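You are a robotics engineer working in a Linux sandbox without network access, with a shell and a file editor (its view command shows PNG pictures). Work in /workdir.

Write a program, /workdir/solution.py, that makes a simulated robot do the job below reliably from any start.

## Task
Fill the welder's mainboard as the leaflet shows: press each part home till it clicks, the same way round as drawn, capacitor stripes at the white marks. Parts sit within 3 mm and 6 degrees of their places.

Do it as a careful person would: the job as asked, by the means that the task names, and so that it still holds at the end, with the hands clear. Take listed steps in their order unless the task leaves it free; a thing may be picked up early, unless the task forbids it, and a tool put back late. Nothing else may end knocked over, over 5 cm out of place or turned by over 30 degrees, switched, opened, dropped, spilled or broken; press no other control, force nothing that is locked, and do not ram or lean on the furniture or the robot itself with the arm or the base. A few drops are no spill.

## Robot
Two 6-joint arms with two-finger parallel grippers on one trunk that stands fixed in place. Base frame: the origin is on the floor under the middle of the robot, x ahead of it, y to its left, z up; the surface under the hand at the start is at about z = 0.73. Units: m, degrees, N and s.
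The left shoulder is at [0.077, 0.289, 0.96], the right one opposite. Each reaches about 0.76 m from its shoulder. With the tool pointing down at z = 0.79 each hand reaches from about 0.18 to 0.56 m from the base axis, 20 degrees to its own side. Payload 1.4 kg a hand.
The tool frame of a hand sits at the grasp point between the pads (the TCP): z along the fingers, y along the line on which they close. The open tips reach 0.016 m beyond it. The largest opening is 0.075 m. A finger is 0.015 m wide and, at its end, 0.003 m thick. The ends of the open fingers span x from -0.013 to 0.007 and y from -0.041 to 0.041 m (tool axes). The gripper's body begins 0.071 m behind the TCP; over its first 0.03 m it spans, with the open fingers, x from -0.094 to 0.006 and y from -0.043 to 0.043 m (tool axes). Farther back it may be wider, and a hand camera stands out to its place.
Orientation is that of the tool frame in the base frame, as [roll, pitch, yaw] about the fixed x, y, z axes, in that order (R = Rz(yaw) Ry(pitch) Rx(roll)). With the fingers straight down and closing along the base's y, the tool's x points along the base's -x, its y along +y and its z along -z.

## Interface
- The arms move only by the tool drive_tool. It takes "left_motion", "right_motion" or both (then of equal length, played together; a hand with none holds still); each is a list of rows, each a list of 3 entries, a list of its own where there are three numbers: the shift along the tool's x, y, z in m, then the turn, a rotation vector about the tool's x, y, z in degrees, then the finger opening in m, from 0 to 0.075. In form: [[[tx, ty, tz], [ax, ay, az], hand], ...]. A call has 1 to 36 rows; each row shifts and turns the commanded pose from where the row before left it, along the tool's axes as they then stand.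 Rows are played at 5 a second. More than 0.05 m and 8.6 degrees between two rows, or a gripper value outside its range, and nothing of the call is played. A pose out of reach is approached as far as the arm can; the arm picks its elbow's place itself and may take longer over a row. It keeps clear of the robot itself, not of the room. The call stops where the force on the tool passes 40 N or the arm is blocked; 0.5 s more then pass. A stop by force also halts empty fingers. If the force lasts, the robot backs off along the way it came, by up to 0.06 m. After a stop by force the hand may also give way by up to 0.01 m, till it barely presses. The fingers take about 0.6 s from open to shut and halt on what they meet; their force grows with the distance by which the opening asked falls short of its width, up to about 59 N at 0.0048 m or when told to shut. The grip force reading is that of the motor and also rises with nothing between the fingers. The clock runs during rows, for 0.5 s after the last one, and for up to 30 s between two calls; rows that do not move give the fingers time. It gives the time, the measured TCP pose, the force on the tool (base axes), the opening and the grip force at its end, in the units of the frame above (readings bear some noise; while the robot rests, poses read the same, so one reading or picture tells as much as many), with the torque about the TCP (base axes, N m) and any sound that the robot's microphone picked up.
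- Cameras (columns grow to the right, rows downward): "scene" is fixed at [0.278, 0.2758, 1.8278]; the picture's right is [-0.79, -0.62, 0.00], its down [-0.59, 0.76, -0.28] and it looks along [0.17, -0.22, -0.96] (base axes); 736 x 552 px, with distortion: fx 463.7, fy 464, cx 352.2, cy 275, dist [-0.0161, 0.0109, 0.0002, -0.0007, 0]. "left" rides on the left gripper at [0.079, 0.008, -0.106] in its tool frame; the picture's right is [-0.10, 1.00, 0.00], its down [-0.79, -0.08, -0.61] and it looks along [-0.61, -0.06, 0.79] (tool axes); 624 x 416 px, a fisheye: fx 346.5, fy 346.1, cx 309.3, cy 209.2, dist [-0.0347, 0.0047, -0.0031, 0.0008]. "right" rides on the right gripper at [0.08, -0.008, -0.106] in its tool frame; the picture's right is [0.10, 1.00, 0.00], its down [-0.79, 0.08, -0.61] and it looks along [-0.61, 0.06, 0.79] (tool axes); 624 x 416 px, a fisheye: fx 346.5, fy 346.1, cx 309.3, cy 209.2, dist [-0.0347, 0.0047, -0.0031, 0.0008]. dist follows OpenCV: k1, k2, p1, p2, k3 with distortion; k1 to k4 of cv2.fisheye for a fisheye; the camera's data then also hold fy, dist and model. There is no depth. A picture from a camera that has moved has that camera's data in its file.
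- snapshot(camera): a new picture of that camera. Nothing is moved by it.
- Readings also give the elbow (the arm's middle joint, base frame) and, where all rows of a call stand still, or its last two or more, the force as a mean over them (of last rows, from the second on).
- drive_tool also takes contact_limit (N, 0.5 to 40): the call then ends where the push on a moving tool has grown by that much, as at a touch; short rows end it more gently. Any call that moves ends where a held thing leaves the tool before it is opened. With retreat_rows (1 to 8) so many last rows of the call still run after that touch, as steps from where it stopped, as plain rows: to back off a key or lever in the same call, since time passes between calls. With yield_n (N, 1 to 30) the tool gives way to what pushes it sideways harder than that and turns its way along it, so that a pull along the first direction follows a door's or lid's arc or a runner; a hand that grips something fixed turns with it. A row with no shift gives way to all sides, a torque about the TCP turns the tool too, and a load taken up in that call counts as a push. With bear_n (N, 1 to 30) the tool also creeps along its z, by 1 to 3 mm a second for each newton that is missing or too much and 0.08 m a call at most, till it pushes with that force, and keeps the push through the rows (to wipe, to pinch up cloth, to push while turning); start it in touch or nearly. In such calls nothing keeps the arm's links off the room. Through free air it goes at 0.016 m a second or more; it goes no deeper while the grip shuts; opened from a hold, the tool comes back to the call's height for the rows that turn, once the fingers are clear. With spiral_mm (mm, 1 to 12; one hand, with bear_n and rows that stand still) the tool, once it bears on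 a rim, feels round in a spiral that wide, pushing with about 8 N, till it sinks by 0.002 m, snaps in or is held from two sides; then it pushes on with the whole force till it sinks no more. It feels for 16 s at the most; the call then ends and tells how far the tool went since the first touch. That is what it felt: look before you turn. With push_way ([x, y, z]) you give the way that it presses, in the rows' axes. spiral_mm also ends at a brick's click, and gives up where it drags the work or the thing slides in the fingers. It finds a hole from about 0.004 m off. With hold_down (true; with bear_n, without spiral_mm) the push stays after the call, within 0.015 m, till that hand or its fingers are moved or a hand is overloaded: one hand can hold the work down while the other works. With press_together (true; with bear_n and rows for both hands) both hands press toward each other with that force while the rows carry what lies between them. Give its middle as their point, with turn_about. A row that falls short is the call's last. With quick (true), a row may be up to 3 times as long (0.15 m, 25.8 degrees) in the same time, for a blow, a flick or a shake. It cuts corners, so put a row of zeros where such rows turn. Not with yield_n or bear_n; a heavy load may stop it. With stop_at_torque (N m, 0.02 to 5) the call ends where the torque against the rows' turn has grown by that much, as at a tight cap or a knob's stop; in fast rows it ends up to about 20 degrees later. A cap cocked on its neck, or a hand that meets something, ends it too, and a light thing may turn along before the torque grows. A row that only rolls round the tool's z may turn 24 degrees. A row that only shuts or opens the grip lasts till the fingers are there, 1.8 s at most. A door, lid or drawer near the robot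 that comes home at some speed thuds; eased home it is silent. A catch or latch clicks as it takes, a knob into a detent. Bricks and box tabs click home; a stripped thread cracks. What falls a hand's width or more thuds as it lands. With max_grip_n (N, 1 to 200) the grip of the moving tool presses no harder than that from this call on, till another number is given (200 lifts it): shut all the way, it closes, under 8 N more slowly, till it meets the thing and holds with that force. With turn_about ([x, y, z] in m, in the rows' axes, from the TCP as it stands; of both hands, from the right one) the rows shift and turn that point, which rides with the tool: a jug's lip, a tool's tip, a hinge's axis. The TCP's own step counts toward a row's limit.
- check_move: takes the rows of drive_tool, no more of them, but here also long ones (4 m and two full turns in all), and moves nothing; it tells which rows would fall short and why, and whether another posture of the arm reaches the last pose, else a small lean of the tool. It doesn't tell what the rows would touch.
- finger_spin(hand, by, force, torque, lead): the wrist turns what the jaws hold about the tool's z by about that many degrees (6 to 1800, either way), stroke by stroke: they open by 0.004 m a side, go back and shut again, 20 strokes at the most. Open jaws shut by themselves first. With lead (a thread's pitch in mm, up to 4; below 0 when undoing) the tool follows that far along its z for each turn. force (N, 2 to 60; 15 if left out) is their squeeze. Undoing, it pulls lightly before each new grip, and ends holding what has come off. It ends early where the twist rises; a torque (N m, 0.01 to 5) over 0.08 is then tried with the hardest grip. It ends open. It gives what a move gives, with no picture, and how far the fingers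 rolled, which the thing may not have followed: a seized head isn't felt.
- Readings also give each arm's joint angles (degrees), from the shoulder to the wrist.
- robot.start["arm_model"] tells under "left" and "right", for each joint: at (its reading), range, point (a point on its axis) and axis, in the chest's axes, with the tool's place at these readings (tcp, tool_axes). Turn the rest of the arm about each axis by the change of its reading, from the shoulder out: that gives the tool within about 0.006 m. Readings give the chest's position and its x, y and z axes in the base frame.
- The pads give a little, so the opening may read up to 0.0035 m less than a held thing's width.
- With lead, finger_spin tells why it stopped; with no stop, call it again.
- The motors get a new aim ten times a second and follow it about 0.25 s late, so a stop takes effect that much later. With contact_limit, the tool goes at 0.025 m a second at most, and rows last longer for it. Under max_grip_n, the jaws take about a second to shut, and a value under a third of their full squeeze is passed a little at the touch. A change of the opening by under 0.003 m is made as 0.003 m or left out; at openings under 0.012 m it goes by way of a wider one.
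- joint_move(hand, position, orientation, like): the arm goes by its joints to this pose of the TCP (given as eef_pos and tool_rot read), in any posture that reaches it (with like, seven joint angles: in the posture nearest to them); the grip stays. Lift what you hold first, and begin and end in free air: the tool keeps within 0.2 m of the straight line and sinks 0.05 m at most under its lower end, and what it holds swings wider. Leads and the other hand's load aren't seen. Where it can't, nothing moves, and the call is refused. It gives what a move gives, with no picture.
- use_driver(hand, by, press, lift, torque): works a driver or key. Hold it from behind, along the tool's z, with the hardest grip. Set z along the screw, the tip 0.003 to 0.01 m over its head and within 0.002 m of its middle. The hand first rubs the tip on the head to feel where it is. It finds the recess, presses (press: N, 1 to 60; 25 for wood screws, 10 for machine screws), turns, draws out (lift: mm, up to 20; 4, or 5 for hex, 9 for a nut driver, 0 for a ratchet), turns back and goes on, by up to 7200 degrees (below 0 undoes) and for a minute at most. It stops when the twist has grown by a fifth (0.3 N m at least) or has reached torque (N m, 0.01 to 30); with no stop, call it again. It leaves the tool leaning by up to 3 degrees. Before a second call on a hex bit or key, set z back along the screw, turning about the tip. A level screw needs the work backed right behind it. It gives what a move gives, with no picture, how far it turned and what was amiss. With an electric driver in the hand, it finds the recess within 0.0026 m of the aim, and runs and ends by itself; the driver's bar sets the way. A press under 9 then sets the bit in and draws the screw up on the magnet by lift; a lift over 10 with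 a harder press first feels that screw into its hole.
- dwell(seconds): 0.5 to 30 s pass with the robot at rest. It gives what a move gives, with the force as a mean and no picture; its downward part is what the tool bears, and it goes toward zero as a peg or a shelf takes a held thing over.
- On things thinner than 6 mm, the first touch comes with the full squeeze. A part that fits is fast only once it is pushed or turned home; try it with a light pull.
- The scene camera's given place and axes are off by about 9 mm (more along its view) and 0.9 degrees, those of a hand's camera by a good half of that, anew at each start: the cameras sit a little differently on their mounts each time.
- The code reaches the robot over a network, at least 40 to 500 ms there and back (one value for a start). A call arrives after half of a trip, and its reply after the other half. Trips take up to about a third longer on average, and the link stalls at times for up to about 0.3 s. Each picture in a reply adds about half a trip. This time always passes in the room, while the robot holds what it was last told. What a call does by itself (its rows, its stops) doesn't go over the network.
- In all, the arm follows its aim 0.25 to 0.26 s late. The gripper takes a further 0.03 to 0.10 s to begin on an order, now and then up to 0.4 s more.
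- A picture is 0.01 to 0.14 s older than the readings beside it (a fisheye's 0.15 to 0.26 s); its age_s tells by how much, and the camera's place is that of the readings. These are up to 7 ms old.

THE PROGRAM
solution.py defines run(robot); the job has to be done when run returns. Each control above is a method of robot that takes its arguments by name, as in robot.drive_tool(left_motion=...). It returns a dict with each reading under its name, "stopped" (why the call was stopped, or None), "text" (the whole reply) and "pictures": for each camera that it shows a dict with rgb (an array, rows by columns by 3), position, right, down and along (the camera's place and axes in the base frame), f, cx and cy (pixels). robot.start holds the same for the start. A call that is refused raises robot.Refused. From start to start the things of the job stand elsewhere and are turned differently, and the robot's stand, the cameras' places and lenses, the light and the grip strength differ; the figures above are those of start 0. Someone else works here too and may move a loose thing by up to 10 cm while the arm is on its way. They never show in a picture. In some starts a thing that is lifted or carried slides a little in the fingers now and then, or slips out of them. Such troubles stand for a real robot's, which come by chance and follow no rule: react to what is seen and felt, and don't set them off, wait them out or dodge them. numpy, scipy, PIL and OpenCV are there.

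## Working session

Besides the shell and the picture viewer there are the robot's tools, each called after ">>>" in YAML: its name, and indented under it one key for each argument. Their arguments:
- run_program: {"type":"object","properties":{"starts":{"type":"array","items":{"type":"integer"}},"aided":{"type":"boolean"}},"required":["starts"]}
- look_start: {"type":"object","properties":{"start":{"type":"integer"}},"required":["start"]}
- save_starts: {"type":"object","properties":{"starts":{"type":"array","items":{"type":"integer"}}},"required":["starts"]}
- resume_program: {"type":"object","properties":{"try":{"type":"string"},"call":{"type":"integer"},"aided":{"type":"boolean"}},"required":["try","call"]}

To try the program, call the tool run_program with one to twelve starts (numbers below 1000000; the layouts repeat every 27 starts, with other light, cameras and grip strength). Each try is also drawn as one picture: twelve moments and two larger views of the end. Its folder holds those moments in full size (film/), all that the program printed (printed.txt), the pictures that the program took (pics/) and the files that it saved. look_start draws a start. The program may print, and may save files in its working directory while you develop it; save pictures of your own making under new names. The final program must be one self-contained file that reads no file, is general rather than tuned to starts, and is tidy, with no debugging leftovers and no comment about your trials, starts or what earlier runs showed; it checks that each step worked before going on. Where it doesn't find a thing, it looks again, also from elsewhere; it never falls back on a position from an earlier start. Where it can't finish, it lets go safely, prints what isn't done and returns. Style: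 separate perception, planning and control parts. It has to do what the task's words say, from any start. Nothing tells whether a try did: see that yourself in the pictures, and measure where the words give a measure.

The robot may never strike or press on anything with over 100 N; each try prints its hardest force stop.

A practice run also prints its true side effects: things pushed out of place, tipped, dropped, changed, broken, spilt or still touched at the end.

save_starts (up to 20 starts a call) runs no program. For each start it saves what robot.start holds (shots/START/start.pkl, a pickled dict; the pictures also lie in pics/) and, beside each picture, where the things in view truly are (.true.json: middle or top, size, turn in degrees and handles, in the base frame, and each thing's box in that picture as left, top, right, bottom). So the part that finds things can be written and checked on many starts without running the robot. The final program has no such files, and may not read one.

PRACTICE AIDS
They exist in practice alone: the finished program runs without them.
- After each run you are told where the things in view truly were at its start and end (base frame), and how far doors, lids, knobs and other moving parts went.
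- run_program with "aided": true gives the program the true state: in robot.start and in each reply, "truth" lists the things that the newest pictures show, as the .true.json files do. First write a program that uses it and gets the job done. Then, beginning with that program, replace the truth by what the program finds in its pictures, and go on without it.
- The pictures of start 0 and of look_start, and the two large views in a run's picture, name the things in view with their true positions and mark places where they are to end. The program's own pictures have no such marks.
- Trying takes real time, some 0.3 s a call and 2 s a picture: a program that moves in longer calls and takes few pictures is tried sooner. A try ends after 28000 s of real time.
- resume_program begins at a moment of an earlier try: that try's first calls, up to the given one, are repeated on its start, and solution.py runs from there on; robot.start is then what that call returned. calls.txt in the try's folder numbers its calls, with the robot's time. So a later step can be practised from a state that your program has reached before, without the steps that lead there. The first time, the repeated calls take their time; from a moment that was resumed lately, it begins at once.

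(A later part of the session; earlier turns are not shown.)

>>> run_program:
  starts: [0,1,3,4]
  aided: true

```text
start 0: the program ran to its end; ended at 515 s after 307 calls; force stops 0; side effects: none; picture: runs/011_start0/film.png
truly, at the start (base frame, m): bus capacitor middle [0.546, 0.264, 0.755], turned -77.0 degrees; bus capacitor middle [0.67, 0.212, 0.755], turned -53.0 degrees; bus capacitor middle [0.564, 0.36, 0.755], turned -100.0 degrees; bus capacitor middle [0.558, 0.471, 0.755], turned -115.0 degrees; auxiliary transformer middle [0.532, -0.234, 0.751], turned -78.0 degrees; mains choke middle [0.661, -0.194, 0.753], turned -91.0 degrees; plug-in relay middle [0.398, 0.205, 0.747], turned -120.0 degrees; plug-in relay middle [0.368, 0.284, 0.747], turned -96.0 degrees; diode bridge middle [0.462, 0.386, 0.739], turned -110.0 degrees; clip-on heat sink middle [0.402, -0.161, 0.748], turned -86.0 degrees; clip-on heat sink middle [0.418, -0.315, 0.748], turned -100.0 degrees; gate driver card middle [0.368, -0.359, 0.752], turned -54.0 degrees; gate driver card middle [0.579, -0.382, 0.752], turned -83.0 degrees; board fuse middle [0.465, 0.319, 0.735], turned -112.0 degrees; board fuse middle [0.44, 0.242, 0.735], turned -84.0 degrees; fuse cover middle [0.422, 0.464, 0.742], turned -81.0 degrees
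truly, at the end (base frame, m): bus capacitor middle [0.593, 0.002, 0.786], turned -92.0 degrees; bus capacitor middle [0.594, 0.158, 0.785], turned -90.0 degrees; bus capacitor middle [0.593, 0.054, 0.785], turned -91.0 degrees; bus capacitor middle [0.594, 0.106, 0.785], turned -91.0 degrees; auxiliary transformer middle [0.532, -0.234, 0.751], turned -78.0 degrees; mains choke middle [0.661, -0.194, 0.753], turned -91.0 degrees; plug-in relay middle [0.532, 0.16, 0.778], turned -90.0 degrees; plug-in relay middle [0.532, 0.112, 0.778], turned -89.0 degrees; diode bridge middle [0.532, 0.06, 0.771], turned -90.0 degrees; clip-on heat sink middle [0.402, -0.161, 0.748], turned -86.0 degrees; clip-on heat sink middle [0.418, -0.315, 0.748], turned -100.0 degrees; gate driver card middle [0.368, -0.359, 0.752], turned -54.0 degrees; gate driver card middle [0.579, -0.382, 0.752], turned -83.0 degrees; board fuse middle [0.465, 0.319, 0.735], turned -112.0 degrees; board fuse middle [0.468, 0.15, 0.769], turned -90.0 degrees; fuse cover middle [0.468, 0.15, 0.773], turned -90.0 degrees
  0.4 -0.2] (np.float32(0.78), np.float32(0.92))   
   touch [-0.4 -3.8  4.6] [-5.8  0.7 -0. ] (np.float32(0.79), np.float32(0.91))   
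   swept [0.7 1.2 3.7] [-4.9  0.2 -1. ] (np.float32(0.78), np.float32(0.92))   
   press8 [ 1.4 -0.2  3.6] [ 1.2 -0.9 -0.5] (np.float32(0.78), np.float32(0.92))   
   press13 [-0.4 -3.1 -1.6] [-0.8 -0.1 -0.2] (np.float32(0.78), np.float32(0.92))   
   press19 [0.1 1.  0.6] [ 1.  -0.7  0. ] (np.float32(0.78), np.float32(0.92)) SNAP  stopped in row 7 (left hand): the arm was blocked; the commanded pose is now the measured one
   relaxed [-0.7 -0.4  0.1] [-0.  -0.4  0.8] (np.float32(0.74), np.float32(0.88))   
C3 RESULT True 0
C2 left tilt 30
  look [-7.28 -3.26  0.23 -0.33 -0.24  3.35] 0.94 z -3.2
  down [ 2.54 -0.35 -6.18 -0.48 -0.02  0.25] [-1.64  0.81  0.82  0.11 -0.08 -0.09] 0.93
  steered 3 [ 0.08 -1.01 -1.18 -0.66  0.18  0.11]
  shut 33.6 59.0
   hover [ -0.5 -12.5  11.8] [-6.3  0.6  0.4] (np.float32(0.83), np.float32(0.93))   
   aim3 [ 0.4 -2.6 10. ] [-5.6  0.3 -0.2] (np.float32(0.81), np.float32(0.93))   
   touch [ 1.  -3.7  4. ] [-5.8  0.1 -0.5] (np.float32(0.82), np.float32(0.92))   
   swept [0.8 1.9 4.4] [-4.6 -0.1 -0.7] (np.float32(0.82), np.float32(0.92))   
   press8 [0.1 1.  3. ] [ 1.1 -0.6 -0.2] (np.float32(0.82), np.float32(0.92))   
   press13 [ 0.5 -2.7 -1.4] [-0.9 -0.  -0.3] (np.float32(0.82), np.float32(0.92))   
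   press19 [-0.7 -4.7 -6.1] [ 0.  -0.4 -0. ] (np.float32(0.82), np.float32(0.92)) SNAP  
   relaxed [ 1.   2.5 -0.3] [ 1.7 -0.8 -0.2] (np.float32(0.78), np.float32(0.92))   
C2 RESULT True 0
C1 left tilt 35
  look [-0.31  1.65 -1.26  0.15  0.15  1.44] 0.92 z -3.1
  down [ 0.73 -0.35 -3.77 -0.1   0.11 -0.19] [-1.89  0.89  1.07  0.09 -0.4   0.33] 0.9
  steered 1 [-0.17 -0.49 -1.24 -0.26 -0.08  0.03]
  shut 33.8 58.6
   hover [ 2.8 -9.6 14. ] [-5.2 -0.4 -1.3] (np.float32(0.83), np.float32(0.81))   
   aim1 [-0.  -1.5  9.4] [-6.1  0.9  0. ] (np.float32(0.85), np.float32(0.82))   
   touch [ 0.4 -4.5  4.5] [-6.6  1.  -0.5] (np.float32(0.85), np.float32(0.83))   
   swept [0.1 0.2 4. ] [-5.8  1.1 -0.6] (np.float32(0.85), np.float32(0.77))   
   press8 [-0.7 -0.6  3.6] [ 1.4 -0.  -0.4] (np.float32(0.85), np.float32(0.77))   
   press13 [-0.6 -3.9 -0.8] [-0.9  0.1 -0.2] (np.float32(0.85), np.float32(0.77))   
   press19 [-2.  -7.2 -6.3] [-0.4  0.  -0. ] (np.float32(0.85), np.float32(0.77)) SNAP  
   relaxed [0.1 0.3 0.5] [ 1.7 -0.3 -0.2] (np.float32(0.84), np.float32(0.79))   
C1 RESULT True 0
cpu 52

start 1: the program crashed; ended at 553 s after 306 calls; force stops 0; side effects: pb cap is still touched; pb relay is still touched; picture: runs/011_start1/film.png
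truly, at the start (base frame, m): bus capacitor middle [0.567, 0.251, 0.755], turned -78.0 degrees; bus capacitor middle [0.592, 0.368, 0.755], turned -116.0 degrees; bus capacitor middle [0.591, 0.429, 0.755], turned -94.0 degrees; bus capacitor middle [0.6, 0.511, 0.755], turned -74.0 degrees; auxiliary transformer middle [0.613, -0.206, 0.751], turned -70.0 degrees; mains choke middle [0.566, -0.284, 0.753], turned -61.0 degrees; plug-in relay middle [0.395, 0.207, 0.747], turned -82.0 degrees; plug-in relay middle [0.505, 0.258, 0.747], turned -73.0 degrees; diode bridge middle [0.33, 0.337, 0.739], turned -120.0 degrees; clip-on heat sink middle [0.4, -0.131, 0.748], turned -97.0 degrees; clip-on heat sink middle [0.533, -0.189, 0.748], turned -105.0 degrees; gate driver card middle [0.489, -0.276, 0.752], turned -78.0 degrees; gate driver card middle [0.563, -0.395, 0.752], turned -124.0 degrees; board fuse middle [0.504, 0.323, 0.735], turned -85.0 degrees; board fuse middle [0.472, 0.381, 0.735], turned -108.0 degrees; fuse cover middle [0.482, 0.506, 0.742], turned -77.0 degrees
truly, at the end (base frame, m): bus capacitor middle [0.594, 0.002, 0.785], turned -95.0 degrees; bus capacitor middle [0.592, 0.368, 0.755], turned -116.0 degrees; bus capacitor middle [0.394, 0.141, 0.787], turned -101.0 degrees; bus capacitor middle [0.6, 0.511, 0.755], turned -74.0 degrees; auxiliary transformer middle [0.613, -0.206, 0.751], turned -70.0 degrees; mains choke middle [0.566, -0.284, 0.753], turned -61.0 degrees; plug-in relay middle [0.532, 0.16, 0.778], turned -90.0 degrees; plug-in relay middle [0.513, 0.126, 0.78], turned -116.0 degrees; diode bridge middle [0.506, 0.052, 0.778], turned -39.0 degrees; clip-on heat sink middle [0.4, -0.131, 0.748], turned -97.0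 degrees; clip-on heat sink middle [0.533, -0.189, 0.748], turned -105.0 degrees; gate driver card middle [0.489, -0.276, 0.752], turned -78.0 degrees; gate driver card middle [0.563, -0.395, 0.752], turned -124.0 degrees; board fuse middle [0.504, 0.323, 0.735], turned -85.0 degrees; board fuse middle [0.472, 0.381, 0.735], turned -108.0 degrees; fuse cover middle [0.378, 0.139, 0.742], turned -116.0 degrees
  20.9] [ 16.  -13.4  -4.5] (np.float32(0.9), np.float32(0.26))   
   swept [-141.7 -325.8   19.6] [ 26.1 -14.4  -8.2] (np.float32(0.77), np.float32(0.29))   
   press8 [-139.7 -316.7   28.4] [ 2.   2.4 -1. ] (np.float32(0.77), np.float32(0.29))   
   press13 [-128.8 -293.8   -0.5] [ 4.3 -2.9  0. ] (np.float32(0.77), np.float32(0.29))   
   press19 [-127.6 -292.2   -4.5] [-1.1 -0.5  0.4] (np.float32(0.77), np.float32(0.29))   
   relaxed [-129.7 -292.5    1.2] [-1.4 -1.4 -1.8] (0.0, np.float32(0.31))   
  !! None clock: 552.3
left_eef_pos: [0.3891, 0.1465, 0.7948]
left_tool_rot: [-176.1, -28.1, 153.7]
left_force: [-14.4, 5.1, 5.4]
left_ft_torque: [-0.05, -0.5, -0.04]
left_opening: 0.0336
left_finger_force: 51.
cpu 51
Traceback (most recent call last):
  File "solution.py", line 1725, in run
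    try: _run(_Rec(robot))
         ~~~~^^^^^^^^^^^^^
  File "solution.py", line 1701, in run
    job.begin(hands); job.fill([L[l] for l in labels])
                      ~~~~~~~~^^^^^^^^^^^^^^^^^^^^^^^^
  File "solution.py", line 1691, in fill
    self.insert(plan, place, grip)
    ~~~~~~~~~~~^^^^^^^^^^^^^^^^^^^
  File "solution.py", line 1639, in insert
    arm.glide((shifted(goal, UP * 6 * MM + [2 * MM, 0, 0]) @ inverse(grip), CREEP))
    ~~~~~~~~~^^^^^^^^^^^^^^^^^^^^^^^^^^^^^^^^^^^^^^^^^^^^^^^^^^^^^^^^^^^^^^^^^^^^^^
  File "solution.py", line 1399, in glide
    return self.follow(path)
           ~~~~~~~~~~~^^^^^^
  File "solution.py", line 1382, in follow
    done = self.play(commands + commands[-1:])
  File "solution.py", line 1356, in play
    self.jump(self.joints)
    ~~~~~~~~~^^^^^^^^^^^^^
  File "solution.py", line 1325, in jump
    self.robot.joint_move(hand=self.hand, position=position.tolist(), orientation=angles.tolist(),
    ~~~~~~~~~~~~~~~~~~~~~^^^^^^^^^^^^^^^^^^^^^^^^^^^^^^^^^^^^^^^^^^^^^^^^^^^^^^^^^^^^^^^^^^^^^^^^^
  File "solution.py", line 1714, in call
    rep=getattr(s.r,name)(**k); _N[0]+=1
Refused: it found no way there; nothing moved

start 3: the program ran to its end; ended at 1021 s after 539 calls; force stops 6, the hardest at 40 N; side effects: none; picture: runs/011_start3/film.png
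truly, at the start (base frame, m): bus capacitor middle [0.602, 0.265, 0.755], turned -125.0 degrees; bus capacitor middle [0.618, 0.353, 0.755], turned -55.0 degrees; bus capacitor middle [0.52, 0.38, 0.755], turned -73.0 degrees; bus capacitor middle [0.624, 0.474, 0.755], turned -106.0 degrees; auxiliary transformer middle [0.591, -0.248, 0.751], turned -112.0 degrees; mains choke middle [0.659, -0.327, 0.753], turned -88.0 degrees; plug-in relay middle [0.474, 0.259, 0.747], turned -62.0 degrees; plug-in relay middle [0.477, 0.323, 0.747], turned -83.0 degrees; diode bridge middle [0.31, 0.384, 0.739], turned -112.0 degrees; clip-on heat sink middle [0.381, -0.224, 0.748], turned -64.0 degrees; clip-on heat sink middle [0.433, -0.271, 0.748], turned -68.0 degrees; gate driver card middle [0.528, -0.266, 0.752], turned -111.0 degrees; gate driver card middle [0.571, -0.369, 0.752], turned -89.0 degrees; board fuse middle [0.52, 0.279, 0.735], turned -67.0 degrees; board fuse middle [0.402, 0.356, 0.735], turned -67.0 degrees; fuse cover middle [0.519, 0.449, 0.742], turned -87.0 degrees
truly, at the end (base frame, m): bus capacitor middle [0.602, 0.265, 0.755], turned -125.0 degrees; bus capacitor middle [0.618, 0.353, 0.755], turned -55.0 degrees; bus capacitor middle [0.52, 0.38, 0.755], turned -73.0 degrees; bus capacitor middle [0.624, 0.474, 0.755], turned -106.0 degrees; auxiliary transformer middle [0.545, -0.237, 0.753], turned -108.0 degrees; mains choke middle [0.229, -0.383, 0.739], turned -114.0 degrees; plug-in relay middle [0.474, 0.259, 0.747], turned -62.0 degrees; plug-in relay middle [0.477, 0.323, 0.747], turned -83.0 degrees; diode bridge middle [0.31, 0.384, 0.739], turned -112.0 degrees; clip-on heat sink middle [0.56, -0.035, 0.778], turned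 -105.0 degrees; clip-on heat sink middle [0.532, 0.008, 0.778], turned -90.0 degrees; gate driver card middle [0.499, -0.087, 0.774], turned -131.0 degrees; gate driver card middle [0.545, -0.208, 0.736], turned -120.0 degrees; board fuse middle [0.52, 0.279, 0.735], turned -67.0 degrees; board fuse middle [0.402, 0.356, 0.735], turned -67.0 degrees; fuse cover middle [0.519, 0.449, 0.742], turned -87.0 degrees
 46.7] [-15.9  -2.1  -1.2] (np.float32(0.14), np.float32(0.23))   
   swept [ 42.8 -23.4  19. ] [-10.6  -4.   -2.1] (np.float32(0.16), np.float32(0.32))   
   press8 [30.4 13.1 31. ] [-2.5 -1.3 -1.9] (np.float32(0.16), np.float32(0.32))   stopped in row 4 (right hand): the force on the tool passed its limit at 40 N (the readings are from after the stop); the commanded pose is now the measured one
   press13 [ 41.3 -20.1 -10.3] [-10.3  -3.8  -2.3] (np.float32(0.16), np.float32(0.32))   stopped in row 1 (right hand): the arm was blocked (hand on something outside); the commanded pose is now the measured one
   press19 [ 40.  -17.2  -6.2] [-9.6 -3.5 -2.4] (np.float32(0.16), np.float32(0.32))   stopped in row 1 (right hand): the arm was blocked (hand on something outside); the commanded pose is now the measured one
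   relaxed [ 43.5 -15.4 -12.9] [-5.6 -2.4 -1.8] (np.float32(0.34), np.float32(0.46))   stopped in row 1 (right hand): the arm was blocked (hand on something outside); the commanded pose is now the measured one
   aim4 [ 47.5 -18.  -14.4] [-9.3 -2.7 -6.7] (np.float32(0.52), np.float32(0.47))   stopped in row 1 (right hand): the arm was blocked (hand on something outside); the commanded pose is now the measured one
   touch [ 44.3 -17.4 -20.2] [ -8.2   2.7 -10. ] (np.float32(0.1), np.float32(0.5))   stopped in row 1 (right hand): the force on the tool passed its limit at 40 N (the readings are from after the stop); the commanded pose is now the measured one
   swept [  4.9 -78.3  27.6] [-44.1  64.2 -26.2] (np.float32(0.21), np.float32(0.23))   stopped in row 1 (right hand): the force on the tool passed its limit at 40 N (the readings are from after the stop); the commanded pose is now the measured one
   press8 [ 13.9 -59.3  67.1] [-46.5  92.6 -21.6] (np.float32(0.21), np.float32(0.23))   stopped in row 3 (right hand): the arm was blocked (hand on something outside); the commanded pose is now the measured one
   press13 [ 265.6 -360.2   33.3] [-16.9 -18.4  -5.3] (np.float32(0.21), np.float32(0.23))   
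  !! None clock: 977.1
left_eef_pos: [0.3209, 0.4605, 0.9606]
left_tool_rot: [179.9, 0.2, -180.0]
left_force: [-1.6, -0.1, -0.5]
left_ft_torque: [0.0, -0.05, -0.01]
left_opening: 0.075
left_finger_force: 0.0
le
   press19 [ 238.1 -340.9   41.7] [ 6.6 -0.7  4.9] (np.float32(0.21), np.float32(0.23))   
   relaxed [ 240.3 -351.4   42.8] [-2.1  0.7  1.3] (np.float32(0.42), np.float32(0.54))   
L1 RESULT False 2
T1 right tilt 35
  not there
T1 no plan
cpu 91

start 4: the program ran to its end; ended at 901 s after 538 calls; force stops 7, the hardest at 50 N; side effects: none; picture: runs/011_start4/film.png
truly, at the start (base frame, m): bus capacitor middle [0.573, 0.232, 0.755], turned -79.0 degrees; bus capacitor middle [0.654, 0.267, 0.755], turned -65.0 degrees; bus capacitor middle [0.541, 0.399, 0.755], turned -92.0 degrees; bus capacitor middle [0.601, 0.404, 0.755], turned -126.0 degrees; auxiliary transformer middle [0.6, -0.22, 0.751], turned -96.0 degrees; mains choke middle [0.543, -0.311, 0.753], turned -101.0 degrees; plug-in relay middle [0.4, 0.192, 0.747], turned -94.0 degrees; plug-in relay middle [0.572, 0.334, 0.747], turned -76.0 degrees; diode bridge middle [0.424, 0.385, 0.739], turned -96.0 degrees; clip-on heat sink middle [0.438, -0.255, 0.748], turned -110.0 degrees; clip-on heat sink middle [0.493, -0.324, 0.748], turned -92.0 degrees; gate driver card middle [0.448, -0.316, 0.752], turned -68.0 degrees; gate driver card middle [0.526, -0.418, 0.752], turned -66.0 degrees; board fuse middle [0.313, 0.178, 0.735], turned -111.0 degrees; board fuse middle [0.377, 0.262, 0.735], turned -92.0 degrees; fuse cover middle [0.481, 0.496, 0.742], turned -105.0 degrees
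truly, at the end (base frame, m): bus capacitor middle [0.573, 0.232, 0.755], turned -79.0 degrees; bus capacitor middle [0.654, 0.267, 0.755], turned -65.0 degrees; bus capacitor middle [0.541, 0.399, 0.755], turned -92.0 degrees; bus capacitor middle [0.601, 0.404, 0.755], turned -126.0 degrees; auxiliary transformer middle [0.594, -0.058, 0.784], turned -90.0 degrees; mains choke middle [0.594, -0.119, 0.785], turned -90.0 degrees; plug-in relay middle [0.4, 0.192, 0.747], turned -94.0 degrees; plug-in relay middle [0.572, 0.334, 0.747], turned -76.0 degrees; diode bridge middle [0.424, 0.385, 0.739], turned -96.0 degrees; clip-on heat sink middle [0.504, -0.045, 0.778], turned -90.0 degrees; clip-on heat sink middle [0.509, 0.008, 0.77], turned -99.0 degrees; gate driver card middle [0.448, -0.319, 0.752], turned -68.0 degrees; gate driver card middle [0.512, -0.112, 0.771], turned -95.0 degrees; board fuse middle [0.313, 0.178, 0.735], turned -111.0 degrees; board fuse middle [0.377, 0.262, 0.735], turned -92.0 degrees; fuse cover middle [0.481, 0.496, 0.742], turned -105.0 degrees
.2] (np.float32(0.65), np.float32(0.38))   stopped in row 7 (right hand): the arm was blocked; the commanded pose is now the measured one
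   press19 [-0.9  9.3 -1.1] [2.2 0.5 0. ] (np.float32(0.65), np.float32(0.38))   stopped in row 7 (right hand): the arm was blocked; the commanded pose is now the measured one
   relaxed [-0.4  6.1  6.1] [ 4.6  2.7 -0.1] (np.float32(0.66), np.float32(0.39))   
L1 RESULT False 2
T1 right tilt 35
  look [-1.35 -0.46  0.82 -0.06  0.19 -0.82] 0.91 z -1.7
  down [ 6.01 -1.03  1.92 -0.12 -1.17 -0.01] [ 1.48  0.04  1.17 -0.45 -4.82 -0.23] 0.89
  steered 1 [1.09 1.23 0.83 0.16 0.46 0.3 ]
  shut 43.7 54.8
   hover [ -3.4 -10.5   9. ] [-5.1  3.7  3.1] (np.float32(0.4), np.float32(0.87))   
   aim2 [-4.6 -1.3  8.3] [-4.5  4.2  0.1] (np.float32(0.4), np.float32(0.87))   
   touch [-0.6 -6.   2.6] [-5.8  3.9 -1.4] (np.float32(0.39), np.float32(0.87))   
   swept [ 0.2 -3.   2.6] [-5.2  3.7 -0.8] (np.float32(0.38), np.float32(0.86))   
   press8 [ 6.3 -1.5  5.7] [ 1.7 -0.3 -1.3] (np.float32(0.38), np.float32(0.86))   
   press13 [ 8.5 -4.7  1.4] [-0.5 -0.2 -0.8] (np.float32(0.38), np.float32(0.86))   
   press19 [ 7.6 -6.6  1.1] [-0.2  0.5 -0. ] (np.float32(0.38), np.float32(0.86))   
   relaxed [ 6.8 -0.8  5.3] [1.  1.3 0.1] (np.float32(0.31), np.float32(0.88))   
   aim3 [-2.5 -3.1  6.8] [-4.3  3.1 -0.3] (np.float32(0.42), np.float32(0.88))   
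   touch [-1.3 -6.   2.7] [-5.4  2.8 -0.8] (np.float32(0.39), np.float32(0.88))   
   swept [ 0.7 -3.6  3. ] [-4.8  2.5 -0.8] (np.float32(0.36), np.float32(0.87))   
   press8 [ 5.2 -2.8  5.4] [ 1.6 -0.4 -1.2] (np.float32(0.36), np.float32(0.87))   
   press13 [ 5.9 -5.9  1.8] [-0.7 -0.2 -0.4] (np.float32(0.36), np.float32(0.87))   
   press19 [ 7.4 -6.9  1.3] [-0.   0.2 -0.2] (np.float32(0.36), np.float32(0.87))   
   relaxed [ 4.5 -2.6  5.3] [ 0.9  0.9 -0.5] (np.float32(0.34), np.float32(0.88))   
   aim2 [-2.9 -1.7  6.9] [-4.   3.3 -0. ] (np.float32(0.4), np.float32(0.88))   
   touch [-0.1 -2.1  2.6] [-4.3  3.1 -0.3] (np.float32(0.35), np.float32(0.87))   
   swept [ 1.  -1.5  3. ] [-4.5  2.9 -0.9] (np.float32(0.37), np.float32(0.86))   
   press8 [-0.  -1.1  3.8] [1.  1.  0.1] (np.float32(0.37), np.float32(0.86))   
   press13 [-0.7 -5.5  0.5] [-1.  -0.1  0.3] (np.float32(0.37), np.float32(0.86))   
   press19 [ 1.3 -6.  -0.2] [0.1 0.5 0.3] (np.float32(0.37), np.float32(0.86))   
   relaxed [-0.2 -1.   3.8] [ 1.1  1.3 -0.3] (np.float32(0.37), np.float32(0.91))   
T1 RESULT False 2
cpu 65
```

```bash
cd /workdir/runs; f(){ sed -e 's/np.float32//g' -e 's/stopped in row \([0-9]*\) ([a-z ]*): /S\1 /' -e 's/; the commanded.*//' -e 's/  */ /g' $1; }; f 011_start0/printed.txt | head -75 | cut -c1-110; echo; f 011_start1/printed.txt | head -60| cut -c1-110
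```

```text
left missing {'four-way terminal': 1, 'two-way terminal': 1, 'snubber': 2, 'heat sink': 2, 'gate card': 2, 'ch
F1 left tilt 20
 look [ 3.39 -0.91 -4.48 0.36 -0.7 2.85] 0.6 z -5.0
 down [ 0.02 -0.42 -6.71 -0.29 -0.27 -0.17] [ 1.53 0.48 -0.06 -0.12 -0.87 -0.09] 0.37
 steered 3 [-0.37 -0.18 -6.17 -0.12 -0.23 0.5 ]
 shut 36.8 58.9
 hover [ 3.4 2.7 13.6] [ 6.3 0.1 -0.6] ((0.82), (0.61)) 
 aim1 [1.1 0.3 5.7] [-0.3 0.3 -0.1] ((0.81), (0.59)) 
 touch [ 0.3 -4.3 0. ] [-4.6 0.1 0.7] ((0.81), (0.62)) 
 press8 [-0.4 -3.7 0.6] [ 0.4 -0.4 0.4] ((0.81), (0.62)) 
 press13 [-0.7 -4.8 -1.4] [-0.5 0.1 -0. ] ((0.81), (0.62)) 
 press19 [-1. -7.5 -3.8] [-0.4 0. -0.2] ((0.81), (0.62)) 
 relaxed [ 0.1 -3.9 0.3] [ 6.5 0.7 -0.7] ((0.82), (0.61)) 
 aim1 [0.2 2.3 7.4] [ 0.4 -0.5 -0.1] ((0.83), (0.62)) 
 touch [-1.2 -1.9 1.2] [ 1.5 0.3 -0.7] ((0.81), (0.59)) 
 press8 [-1.8 -2.6 0.4] [-0.9 0. -0. ] ((0.81), (0.59)) 
 press13 [-3. -1.8 0.6] [ 0.1 -0.1 0.2] ((0.81), (0.59)) 
 press19 [-2.7 -2.9 -1.7] [ 0. -0. 0.1] ((0.81), (0.59)) 
 relaxed [-1.3 -2.2 1. ] [-1.6 -0. -0.2] ((0.81), (0.58)) 
 aim1 [1.5 2.5 8.5] [-0. 0. 0.1] ((0.81), (0.58)) 
 touch [-0. -2.6 0.7] [-4.5 0.1 0.4] ((0.82), (0.59)) 
 press8 [-0.2 -2.4 1.6] [ 0.6 0.1 -0.1] ((0.82), (0.59)) 
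 press13 [ 0.5 -3.6 -0.2] [-0.4 0.1 -0.1] ((0.82), (0.59)) 
 press19 [-1.5 -5.6 -2.8] [-0.7 0.2 0. ] ((0.82), (0.59)) 
 relaxed [-0. -2. 0.7] [-1.2 0.4 -0.6] ((0.82), (0.59)) 
F1 RESULT False 2
F2 no plan
F1 F2 left tilt 20
 look [ 1.49 -3.16 3.76 -0.28 -0.96 -0.19] 0.88 z -1.2
 down [ 0.9 0.78 -2.34 0.33 0.15 -0.15] [-1.57 0.17 0.89 0.29 -2. -0.21] 0.78
 steered 3 [-1.43 0.38 -2.52 0.26 0.4 0.28]
 shut 55.2 58.5
 hover [ 2.5 -2. 16.8] [ 5.8 3.1 -0.6] ((0.82), (0.84)) 
 aim0 [ 2.6 -0.1 8.3] [ 3.7 3.1 -0.1] ((0.82), (0.77)) 
 touch [ 1.6 -2.8 2. ] [ 2.9 3.3 -0.2] ((0.81), (0.78)) 
 swept [-0.6 0.6 -1. ] [ 3.4 3.8 -0.5] ((0.82), (0.8)) 
 press8 [-0.7 -0.5 -0.4] [-0.1 0.5 -0.5] ((0.82), (0.8)) 
 press13 [ 0.7 -1.5 -1.9] [ 0.1 0.3 -0.6] ((0.82), (0.8)) 
 press19 [ 0.5 -3.7 -3.5] [-0.2 0.3 -0.6] ((0.82), (0.8)) 
 relaxed [-0.3 0.6 0.1] [ 0.5 0.3 -0.3] ((0.82), (0.76)) 
 aim2 [2.9 0.7 7. ] [4. 3.2 0. ] ((0.82), (0.84)) 
 touch [ 1.9 -1.9 1.8] [ 3. 3.4 -0.2] ((0.82), (0.77)) 
 swept [-0.8 0.6 -1.1] [ 3.4 4.2 -0.6] ((0.82), (0.78)) 
 press8 [-0.5 -0.8 -0.6] [ 0.1 0.4 -0.4] ((0.82), (0.78)) 
 press13 [ 0.7 -1.7 -2. ] [ 0.1 0.2 -0.5] ((0.82), (0.78)) 
 press19 [ 0.9 -2.7 -3.1] [ 0. 0.1 -0.5] ((0.82), (0.78)) 
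 relaxed [-0.2 0.6 0.1] [ 0.6 0.2 -0.3] ((0.82), (0.76)) 
 aim2 [ 2.9 -0.2 5.8] [ 3.8 3.2 -0. ] ((0.83), (0.78)) 
 touch [ 1.9 -1.8 1.5] [ 3.3 3.5 -0. ] ((0.81), (0.77)) 
 swept [-0.7 0.5 -1.3] [ 3.5 4.1 -0.5] ((0.81), (0.79)) 
 press8 [-0.3 -0.4 -0.6] [ 0. 0.4 -0.5] ((0.81), (0.79)) 
 press13 [ 0.9 -1.5 -1.5] [-0.2 0.3 -0.6] ((0.81), (0.79)) 
 press19 [ 1. -3.7 -3.3] [-0.3 0.3 -0.6] ((0.81), (0.79)) 
 relaxed [-0.2 0.5 0.1] [ 0.5 0.3 -0.3] ((0.82), (0.76)) 
F1 F2 RESULT False 2
D1 left tilt 20
 look [-2.68 1.79 -1.02 0.53 0.67 0.38] 0.93 z -4.0
 down [ 0.13 0.3 -3.53 -0.17 -0.25 0.17] [-0.52 -0.6 2.1 -0.16 1.03 -0.78] 0.87
 steered 2 [-0.23 -0.24 -0.96 -0.02 -0.1 0.13]
 shut 32.9 58.9
 hover [ 5.4 -1.4 22.6] [-6.5 -4.4 -0.3] ((0.84), (0.76)) 
 aim1 [ 3.8 -0.2 8.2] [-6. -4.3 0.2] ((0.81), (0.78)) 
 touch [ 2.1 -2.2 1.3] [-6.9 -3.9 0.2] ((0.8), (0.75)) 
 swept [-0.3 0.2 0.3] [-6.4 -4.1 0.2] ((0.8), (0.72)) 
 press8 [-0. -0.1 1.6] [0.7 0.1 0.2] ((0.8), (0.72)) 
 press13 [ 1.2 -2.3 -1.5] [-0.4 -0.3 0. ] ((0.8), (0.72)) 
 press19 [ 0.5 -5.3 -5.9] [-1.2 -0.1 -0.1] ((0.8), (0.72)) SNAP 
 relaxed [-1.1 -3.2 2.3] [-1. -0.2 0.2] ((0.82), (0.64)) 
D1 RESULT True 0
K2 left tilt 20
 look [ 0.03 -0.41 0.61 -0.09 0.6 -0.43] 0.87 z -0.1
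 down [ 3.05 -0.2 -2.1 0.01 -0.36 -0.07] [-0.92 0.04 1.14 0.16 -0.84 0.33] 0.88
 steered 1 [ 1.62 -0.51 1.22 0.01 -0.34 0.26]
 shut 29.2 59.2
 hover [ 3.1 -4. 22.1] [-9.9 -4.9 -0.6] ((0.81), (0.9)) 

left missing {'four-way terminal': 1, 'two-way terminal': 1, 'snubber': 2, 'heat sink': 2, 'gate card': 2, 'ch
F1 no plan
F2 no plan
F1 F2 left tilt 20
 look [ 2.1 3.17 -0.47 0.9 -1.01 0.39] 0.81 z -0.7
 down [-1.64 -0.92 -5.84 -0.14 0.43 -0.06] [-0.4 0.52 -0.01 0.98 -1.76 -0.21] 0.73
 steered 2 [-0.32 -1.04 -0.93 -0.17 -0.01 -0.04]
 shut 55.4 50.4
 hover [-0.6 -4. 17.7] [6.5 4. 0.4] ((0.79), (0.79)) 
 aim1 [3.2 1.7 7.4] [ 3.7 4. -0. ] ((0.77), (0.74)) 
 touch [ 1.6 -1.4 -0.4] [ 2.6 4. -0.4] ((0.75), (0.73)) 
 swept [-0.8 -0.4 -0.9] [ 2.7 4.5 -0.1] ((0.76), (0.69)) 
 press8 [-1.2 -0.9 0.4] [-0.1 0.5 0.2] ((0.76), (0.69)) 
 press13 [-1.2 -2.5 -0.3] [-0.3 0.4 0.1] ((0.76), (0.69)) 
 press19 [-1.4 -3.5 -1. ] [-0.3 0.4 0.1] ((0.76), (0.69)) 
 relaxed [-0.4 0. 0.4] [ 0.8 -0.2 -0.2] ((0.77), (0.73)) 
 aim1 [2. 0.6 7.6] [ 3.2 3. -0. ] ((0.77), (0.78)) 
 touch [ 1.4 -3.1 2.8] [ 2. 3.2 -0.1] ((0.75), (0.7)) 
 swept [-4.5 2.9 2.3] [3. 4.2 0.2] ((0.77), (0.74)) 
 press8 [-5.2 2.4 3.7] [-0.1 -0. 0.5] ((0.77), (0.74)) 
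 press13 [-5.1 1. 3.2] [-0.4 -0. 0.4] ((0.77), (0.74)) 
 press19 [-5.6 0.2 2.4] [-0.2 0. 0.3] ((0.77), (0.74)) 
 relaxed [-4.7 2.5 3.9] [ 0.3 -0.4 -0. ] ((0.78), (0.79)) 
 aim0 [2.3 1.8 8.1] [ 4.1 3.5 -0. ] ((0.77), (0.78)) 
 touch [ 1.3 -2.3 2.2] [2.6 3.9 0.2] ((0.75), (0.67)) 
 swept [-0.8 -0.4 0.6] [ 2.8 4.1 -0.3] ((0.76), (0.68)) 
 press8 [-1.3 -1. 0.2] [-0.1 0.4 0.1] ((0.76), (0.68)) 
 press13 [-0.9 -2.6 -0.4] [-0.4 0.3 -0.1] ((0.76), (0.68)) 
 press19 [-0.7 -3.9 -2.1] [ 0. 0.4 -0.1] ((0.76), (0.68)) SNAP 
 relaxed [-0.1 -0.6 -1.2] [1.9 0. 0.1] ((0.76), (0.79)) 
F1 F2 RESULT True 2
D1 left tilt 20
 look [ 1.64 -2.56 1.7 -0.55 0.31 -0.18] 0.93 z -2.9
 down [ 1.02 0.57 -2.87 0.1 -0.33 -0.03] [-0.61 0.95 1.5 -0.12 0.91 0.29] 0.91
 steered 1 [ 1.23 -0.79 1.21 -0.59 -0.71 -0.24]
 shut 33.0 50.9
 hover [ 2.6 -2. 20.9] [-7.1 -4.7 0.1] ((0.79), (0.82)) 
 aim0 [ 2.7 -1. 7.9] [-6.7 -4.2 0.2] ((0.77), (0.86)) 
 touch [ 1.5 -4. 2. ] [-7.1 -3.8 0.5] ((0.77), (0.85)) 
 swept [0. 3. 1.8] [-5.4 -4.1 -0.1] ((0.76), (0.87)) 
 press8 [0.2 1.8 0. ] [ 0.5 -0.2 -0. ] ((0.76), (0.87)) 
 press13 [ 0.6 0. -1.6] [-0.5 0. -0.1] ((0.76), (0.87)) 
 press19 [-0.2 -0.9 -2.3] [-0.2 -0.5 0. ] ((0.76), (0.87)) 
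 relaxed [-0.3 3.6 -0.7] [ 0.4 -0.2 0.7] ((0.77), (0.88)) 
 aim2 [ 4. -0. 10.3] [-5.7 -4.9 -0.1] ((0.77), (0.86)) 
 touch [ 2. -2.8 1.5] [-6.9 -4.1 0.9] ((0.77), (0.84)) 
 swept [0. 3. 2.3] [-5.7 -4.6 0.3] ((0.77), (0.85)) 
 press8 [0.3 1.8 0.5] [ 0.8 -0.2 -0.1] ((0.77), (0.85)) 
 press13 [ 0.3 -0.3 -1.6] [-0.5 0.3 -0.3] ((0.77), (0.85)) 
 press19 [ 0.2 -1.5 -2.4] [-0.2 -0.7 -0. ] ((0.77), (0.85)) 
 relaxed [-0.3 2.8 -0.4] [ 0.3 -0.6 0.7] ((0.76), (0.88)) 
 aim3 [ 2.7 -0.1 9.3] [-6. -4.8 0.2] ((0.77), (0.85)) 
 touch [ 1.3 -2.4 2. ] [-6.5 -4.1 0.6] ((0.76), (0.83)) 
 swept [-0. 3.1 2.2] [-5.6 -4.9 -0. ] ((0.76), (0.86)) 
 press8 [ 0.4 1.9 -0.1] [ 0.4 -0. -0. ] ((0.76), (0.86)) 
 press13 [ 0.7 0.5 -1.9] [-0.5 0.1 -0.1] ((0.76), (0.86)) 
 press19 [-0.1 -1.9 -3.4] [-0.4 -0.4 -0.1] ((0.76), (0.86)) 
 relaxed [-0. 4.1 -1.2] [ 0.5 -0.3 0.5] ((0.77), (0.89)) 
D1 RESULT False 2
K2 left tilt 20
```

```bash
cd /workdir/runs; f(){ sed -e 's/np.float32//g' -e 's/stopped in row \([0-9]*\) ([a-z ]*): /S\1 /' -e 's/; the commanded.*//' -e 's/  */ /g' $1; }; f 011_start3/printed.txt | head -62 | cut -c1-110; echo; f 011_start4/printed.txt | head -62| cut -c1-110
```

```text
right missing {'fuse': 2, 'fuse cover': 1, 'diode bridge': 1, 'relay': 2, 'capacitor': 4}
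X1 right tilt 20
 look [-0.33 -1.84 -4.29 -0.48 -1.35 -0.78] 0.78 z 2.6
 down [ 1.9 -0.52 -3.47 -0.09 -0.37 -0.25] [ 0.34 -0.95 -2.27 -1.25 1.01 -2.21] 0.78
 steered 3 [ 0.22 -0.18 -0.33 -0.05 -0.19 0.16]
 shut 42.3 49.8
 hover [ 3.1 -1.6 19.6] [-9. -4.5 0.9] ((0.77), (0.81)) 
 aim2 [ 1. -1.2 9. ] [-7.9 -2.6 0.2] ((0.81), (0.75)) 
 touch [ 1.4 -2.4 8.1] [-6.7 -2.5 0.2] ((0.81), (0.73)) 
 swept [-14. 23.8 15.4] [ 2.7 -0.2 -1.8] ((0.84), (0.73)) 
 press8 [-24.1 24.2 3.6] [0.4 1.7 0.2] ((0.84), (0.73)) 
 press13 [-22.3 22.9 0.6] [-0. -1.2 0.4] ((0.84), (0.73)) 
 press19 [-21.5 20. -0. ] [ 0.3 -0.9 0.5] ((0.84), (0.73)) 
 relaxed [-22.9 22.1 2.6] [-2.6 -1.3 -0.8] ((0.83), (0.75)) 
 aim1 [ 2.5 -0.9 8.8] [-7.9 -3.3 -0. ] ((0.82), (0.74)) 
 touch [ 2.3 -2.2 8.6] [-8. -3. 0.4] ((0.81), (0.7)) 
 swept [-14.7 22.5 12.8] [-0.5 -0.8 -1.6] ((0.84), (0.74)) 
 press8 [-25.4 28.4 7.3] [ 1.5 2. -0.2] ((0.84), (0.74)) 
 press13 [-22. 23.8 1. ] [-0.7 -1.3 0.4] ((0.84), (0.74)) 
 press19 [-21.5 21.7 0.7] [ 0.4 -0.5 0.5] ((0.84), (0.74)) 
 relaxed [-22.5 24.4 2.7] [-1.9 -1.4 -1.3] ((0.83), (0.76)) 
 aim1 [ 1.1 -0.1 11.2] [-7.6 -3.4 -0.1] ((0.81), (0.74)) 
 touch [ 1.6 -2.1 8. ] [-8.5 -3.6 -0.1] ((0.82), (0.73)) 
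 swept [-16.2 21.9 12.8] [-1.3 -1.1 -2. ] ((0.84), (0.71)) 
 press8 [-25.8 26.1 3.6] [0.9 1.7 0.2] ((0.84), (0.71)) 
 press13 [-24.8 24.4 1. ] [-0.1 -1.6 0.4] ((0.84), (0.71)) 
 press19 [-23.3 22.2 0.5] [ 0.2 -1.2 0.4] ((0.84), (0.71)) 
 relaxed [-25.2 26.7 2.4] [-0.4 -1.4 -0.6] ((0.83), (0.77)) 
X1 RESULT False 2
X2 right tilt 20
 look [ 4.96 -7.04 0.45 -0.35 0.41 -0.47] 0.9 z 4.8
 down [-1.43 0.47 -3.71 0.34 0.11 0.04] [-0.24 -1.7 -2.57 -1.59 1.95 -0.61] 0.79
 steered 1 [ 1.3 -0.52 0.72 0. -0.56 -0.18]
 shut 21.9 49.9
 hover [ 1.2 1.5 19.5] [-7.5 -6.4 -0.5] ((0.81), (0.82)) 
 aim3 [ 1.5 -0.2 9.7] [-7.5 -7. -0.3] ((0.81), (0.77)) 
 touch [ 1.1 -1.6 11.4] [-7. -4. 0.8] ((0.8), (0.74)) 
 swept [-17.7 21.8 19. ] [-1. -1. -0.] ((0.82), (0.75)) 
 press8 [-27.6 25.3 11.9] [0.9 2. 0.6] ((0.82), (0.75)) 
 press13 [-26.3 24.4 11.2] [-0.2 -0.9 -0. ] ((0.82), (0.75)) 
 press19 [-25.7 20.7 8.9] [-0.4 -0.7 -0. ] ((0.82), (0.75)) 
 relaxed [-27.2 27.1 11. ] [-0.9 -1. 0.1] ((0.81), (0.73)) 
 aim1 [ 1.7 -1.1 11.4] [-8.1 -6.4 0. ] ((0.79), (0.77)) 
 touch [ 2.5 -0.3 9.7] [-9.9 -7.4 -0.3] ((0.81), (0.75)) 
 swept [-18.4 22.4 15.6] [-5.2 -3.5 -0.6] ((0.83), (0.71)) 
 press8 [-22.7 26.6 9.1] [ 1.2 1.3 -0.1] ((0.83), (0.71)) 
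 press13 [-21.7 25. 8.7] [-0.6 -0.9 0.1] ((0.83), (0.71)) 
 press19 [-21.7 22.1 7.4] [-0.1 -0.4 0.3] ((0.83), (0.71)) 
 relaxed [-22.4 25.6 11.7] [ 2.7 -0.4 -0.4] ((0.78), (0.66)) 
 aim4 [ 0.5 3.6 10.2] [-6.8 -6.8 -0. ] ((0.8), (0.76)) 
 touch [ 0.5 4.7 10.4] [-5.9 -6.5 -0.7] ((0.81), (0.84)) 
 swept [-17.9 23.1 14.9] [-4.7 -3.3 -0.9] ((0.82), (0.68)) 
 press8 [-24.1 27. 10. ] [ 1.4 1.5 -0.2] ((0.82), (0.68)) 
 press13 [-22.2 25.6 9.2] [-0.7 -0.7 0.1] ((0.82), (0.68)) 
 press19 [-22. 23.5 8.7] [ 0.1 -0.1 0.2] ((0.82), (0.68)) 
 relaxed [-23. 27.5 11.7] [ 2.6 -0.5 -0.2] ((0.79), (0.72)) 
X2 RESULT False 2
C5 right tilt 30
 look [ 2.1 -0.09 -0.87 -0.11 -1.37 -0.51] 0.91 z -4.0
 down [ 2.08 -1.64 -2.71 -0.27 -0.47 -0.14] [-0.5 -0.95 -0.29 0.15 5.29 0.3 ] 0.84
 steered 3 [ 0.85 0.46 0.96 0.2 -0.34 0.22]
 shut 39.1 50.1

right missing {'fuse': 2, 'fuse cover': 1, 'diode bridge': 1, 'relay': 2, 'capacitor': 4}
X1 right tilt 20
 look [ 1.95 -0.74 -5. -0.25 -0.1 -0.2 ] 0.88 z 2.9
 down [ 1.91 -0.73 -3.29 -0.03 -0.27 -0.19] [-0.46 -1.07 -1.3 -0.89 2.14 -1.13] 0.77
 steered 1 [ 0.89 -0.52 0.83 0.38 -0.41 0.02]
 shut 42.1 54.8
 hover [ 3.1 -2.4 20.9] [-9.1 -3.7 -0.1] ((0.79), (0.82)) 
 aim4 [ 0.6 -0.2 8.6] [-8.3 -2.8 0. ] ((0.82), (0.76)) 
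 touch [ 0.5 -1.3 8.4] [-10.2 -2.5 0.2] ((0.82), (0.77)) 
 swept [-17. 27.9 14.9] [-0.2 1.3 -0.5] ((0.83), (0.77)) 
 press8 [-21.1 28.9 2.6] [-0.2 0.8 -0.1] ((0.83), (0.77)) 
 press13 [-20.6 27.6 -0.2] [ 0.2 -0.8 0.2] ((0.83), (0.77)) 
 press19 [-18.3 24.4 -3. ] [-0.3 -1.1 0.2] ((0.83), (0.77)) 
 relaxed [-20.9 24.7 2.7] [-4.3 -1.2 -0.5] ((0.82), (0.76)) 
 aim2 [ 1.2 -0.6 9. ] [-7.8 -3.2 -0.1] ((0.83), (0.68)) 
 touch [0.9 1.5 8.1] [-6.5 -3.6 -0.8] ((0.83), (0.75)) 
 swept [-16.2 28.9 13.6] [ 1.9 -0.7 -1.8] ((0.84), (0.77)) 
 press8 [-24.9 27.4 2.4] [-0. 1. -0.] ((0.84), (0.77)) 
 press13 [-22.7 27. -0.3] [ 0.3 -1.2 0.2] ((0.84), (0.77)) 
 press19 [-21.5 23.5 -3.2] [ 0. -1.4 0.3] ((0.84), (0.77)) 
 relaxed [-24.4 23.8 3.1] [-2.6 -1.2 -0.6] ((0.83), (0.77)) 
 aim1 [ 2.3 -1.6 8.3] [-7.7 -3. -0.4] ((0.83), (0.75)) 
 touch [ 2.1 -4. 9.2] [-9.2 -2.4 0.5] ((0.83), (0.68)) 
 swept [-14.1 24.1 14.8] [ 0.7 -0.1 -1.4] ((0.83), (0.79)) 
 press8 [-26.1 31.4 3.8] [1.3 1.9 0. ] ((0.83), (0.79)) 
 press13 [-23.9 29.6 -0.1] [-0.2 -1.1 0.2] ((0.83), (0.79)) 
 press19 [-23.8 28.5 0.2] [ 0.6 -0.5 0.3] ((0.83), (0.79)) 
 relaxed [-25.5 28. 3.1] [-3.1 -0.6 -0.3] ((0.83), (0.76)) 
X1 RESULT False 2
X2 right tilt 20
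 look [ 1.59 -7.23 -1.81 -0.31 0.16 -1.09] 0.93 z 6.8
 down [-0.01 0.92 -3.18 0.17 0.19 -0.13] [-0.68 0.49 -1.39 -0.08 -0.32 0.32] -0.05
 steered 1 [-1.11 0.84 -1.22 0.22 0.33 -0.08]
 shut 0.0 42.2
 hover [ 5.6 6.1 16.4] [-4. -6.1 -0.9] ((0.8), (0.57)) 
 aim4 [1.7 1.8 8.8] [-7.1 -7.4 -0.1] ((0.8), (0.34)) 
 touch [ 4. 1.3 -11.5] [-9.1 -8.5 0.1] ((0.78), (0.54)) 
 swept [-19.9 37.1 -12.5] [-6.9 -3.4 -0.6] ((0.8), (0.45)) 
 press8 [-28.7 47.9 -22.2] [ 2.7 2.2 -0.2] ((0.8), (0.45)) 
 press13 [-21.6 34. -35. ] [-2.7 -1.5 -0. ] ((0.8), (0.45)) 
 press19 [-21.2 35.2 -33.1] [ 0.6 0.2 -0. ] ((0.8), (0.45)) 
 relaxed [-23.6 37.8 -30.9] [ 1.1 -0.1 1.1] ((0.79), 0.0) 
 aim1 [ 2.1 -1.5 8.6] [-8.1 -6.8 -0.2] ((0.78), (0.59)) 
 touch [ 2.7 -4.6 -5. ] [-15. -6.6 -1.3] ((0.74), (0.85)) 
 swept [-23.8 37.2 0.7] [-1.6 -2.4 0. ] ((0.78), (0.5)) 
 press8 [-44.7 42.9 -14.2] [1. 3.2 1.2] ((0.78), (0.5)) 
 press13 [-29. 16. -46.4] [-5.1 -3. 0.5] ((0.78), (0.5)) 
 press19 [-30.9 19.8 -41.2] [ 1.3 0.7 -0.3] ((0.78), (0.5)) 
 relaxed [-32.1 23.2 -38.8] [1.8 1.5 0.1] ((0.78), 0.0) 
 aim1 [ 0.7 -1.2 9.8] [-8. -6.7 0. ] ((0.78), (0.65)) 
 touch [ 2.2 -5.8 -1.9] [-10.3 -6.9 -0.7] ((0.75), (0.97)) 
 swept [-23.8 30.6 4.6] [ 2.6 -2.3 0.5] ((0.79), (0.31)) 
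 press8 [-38.3 30.8 -11.9] [-0.5 2.1 0.4] ((0.79), (0.31)) 
 press13 [-27.4 13.7 -45.1] [-3.6 -2.1 0. ] ((0.79), (0.31)) 
 press19 [-28.9 17.2 -41.3] [ 1.4 0.6 -0. ] ((0.79), (0.31)) 
 relaxed [-30.6 20. -39.4] [1.8 1.3 0.3] ((0.79), 0.0) 
X2 RESULT False 2
C5 left tilt 20
 look [ -8.43 -12.24 4.86 -1.4 -0.16 2.49] 0.91 z 3.2
 down [-1.29 0.56 -5.1 0.2 0. -0.27] [-1.71 1.05 -0.4 -5.33 4.1 -1.87] 0.84
 steered 3 [ 0.05 -0.31 1.27 -0.81 -0.5 -0.23]
 shut 39.8 54.9
```

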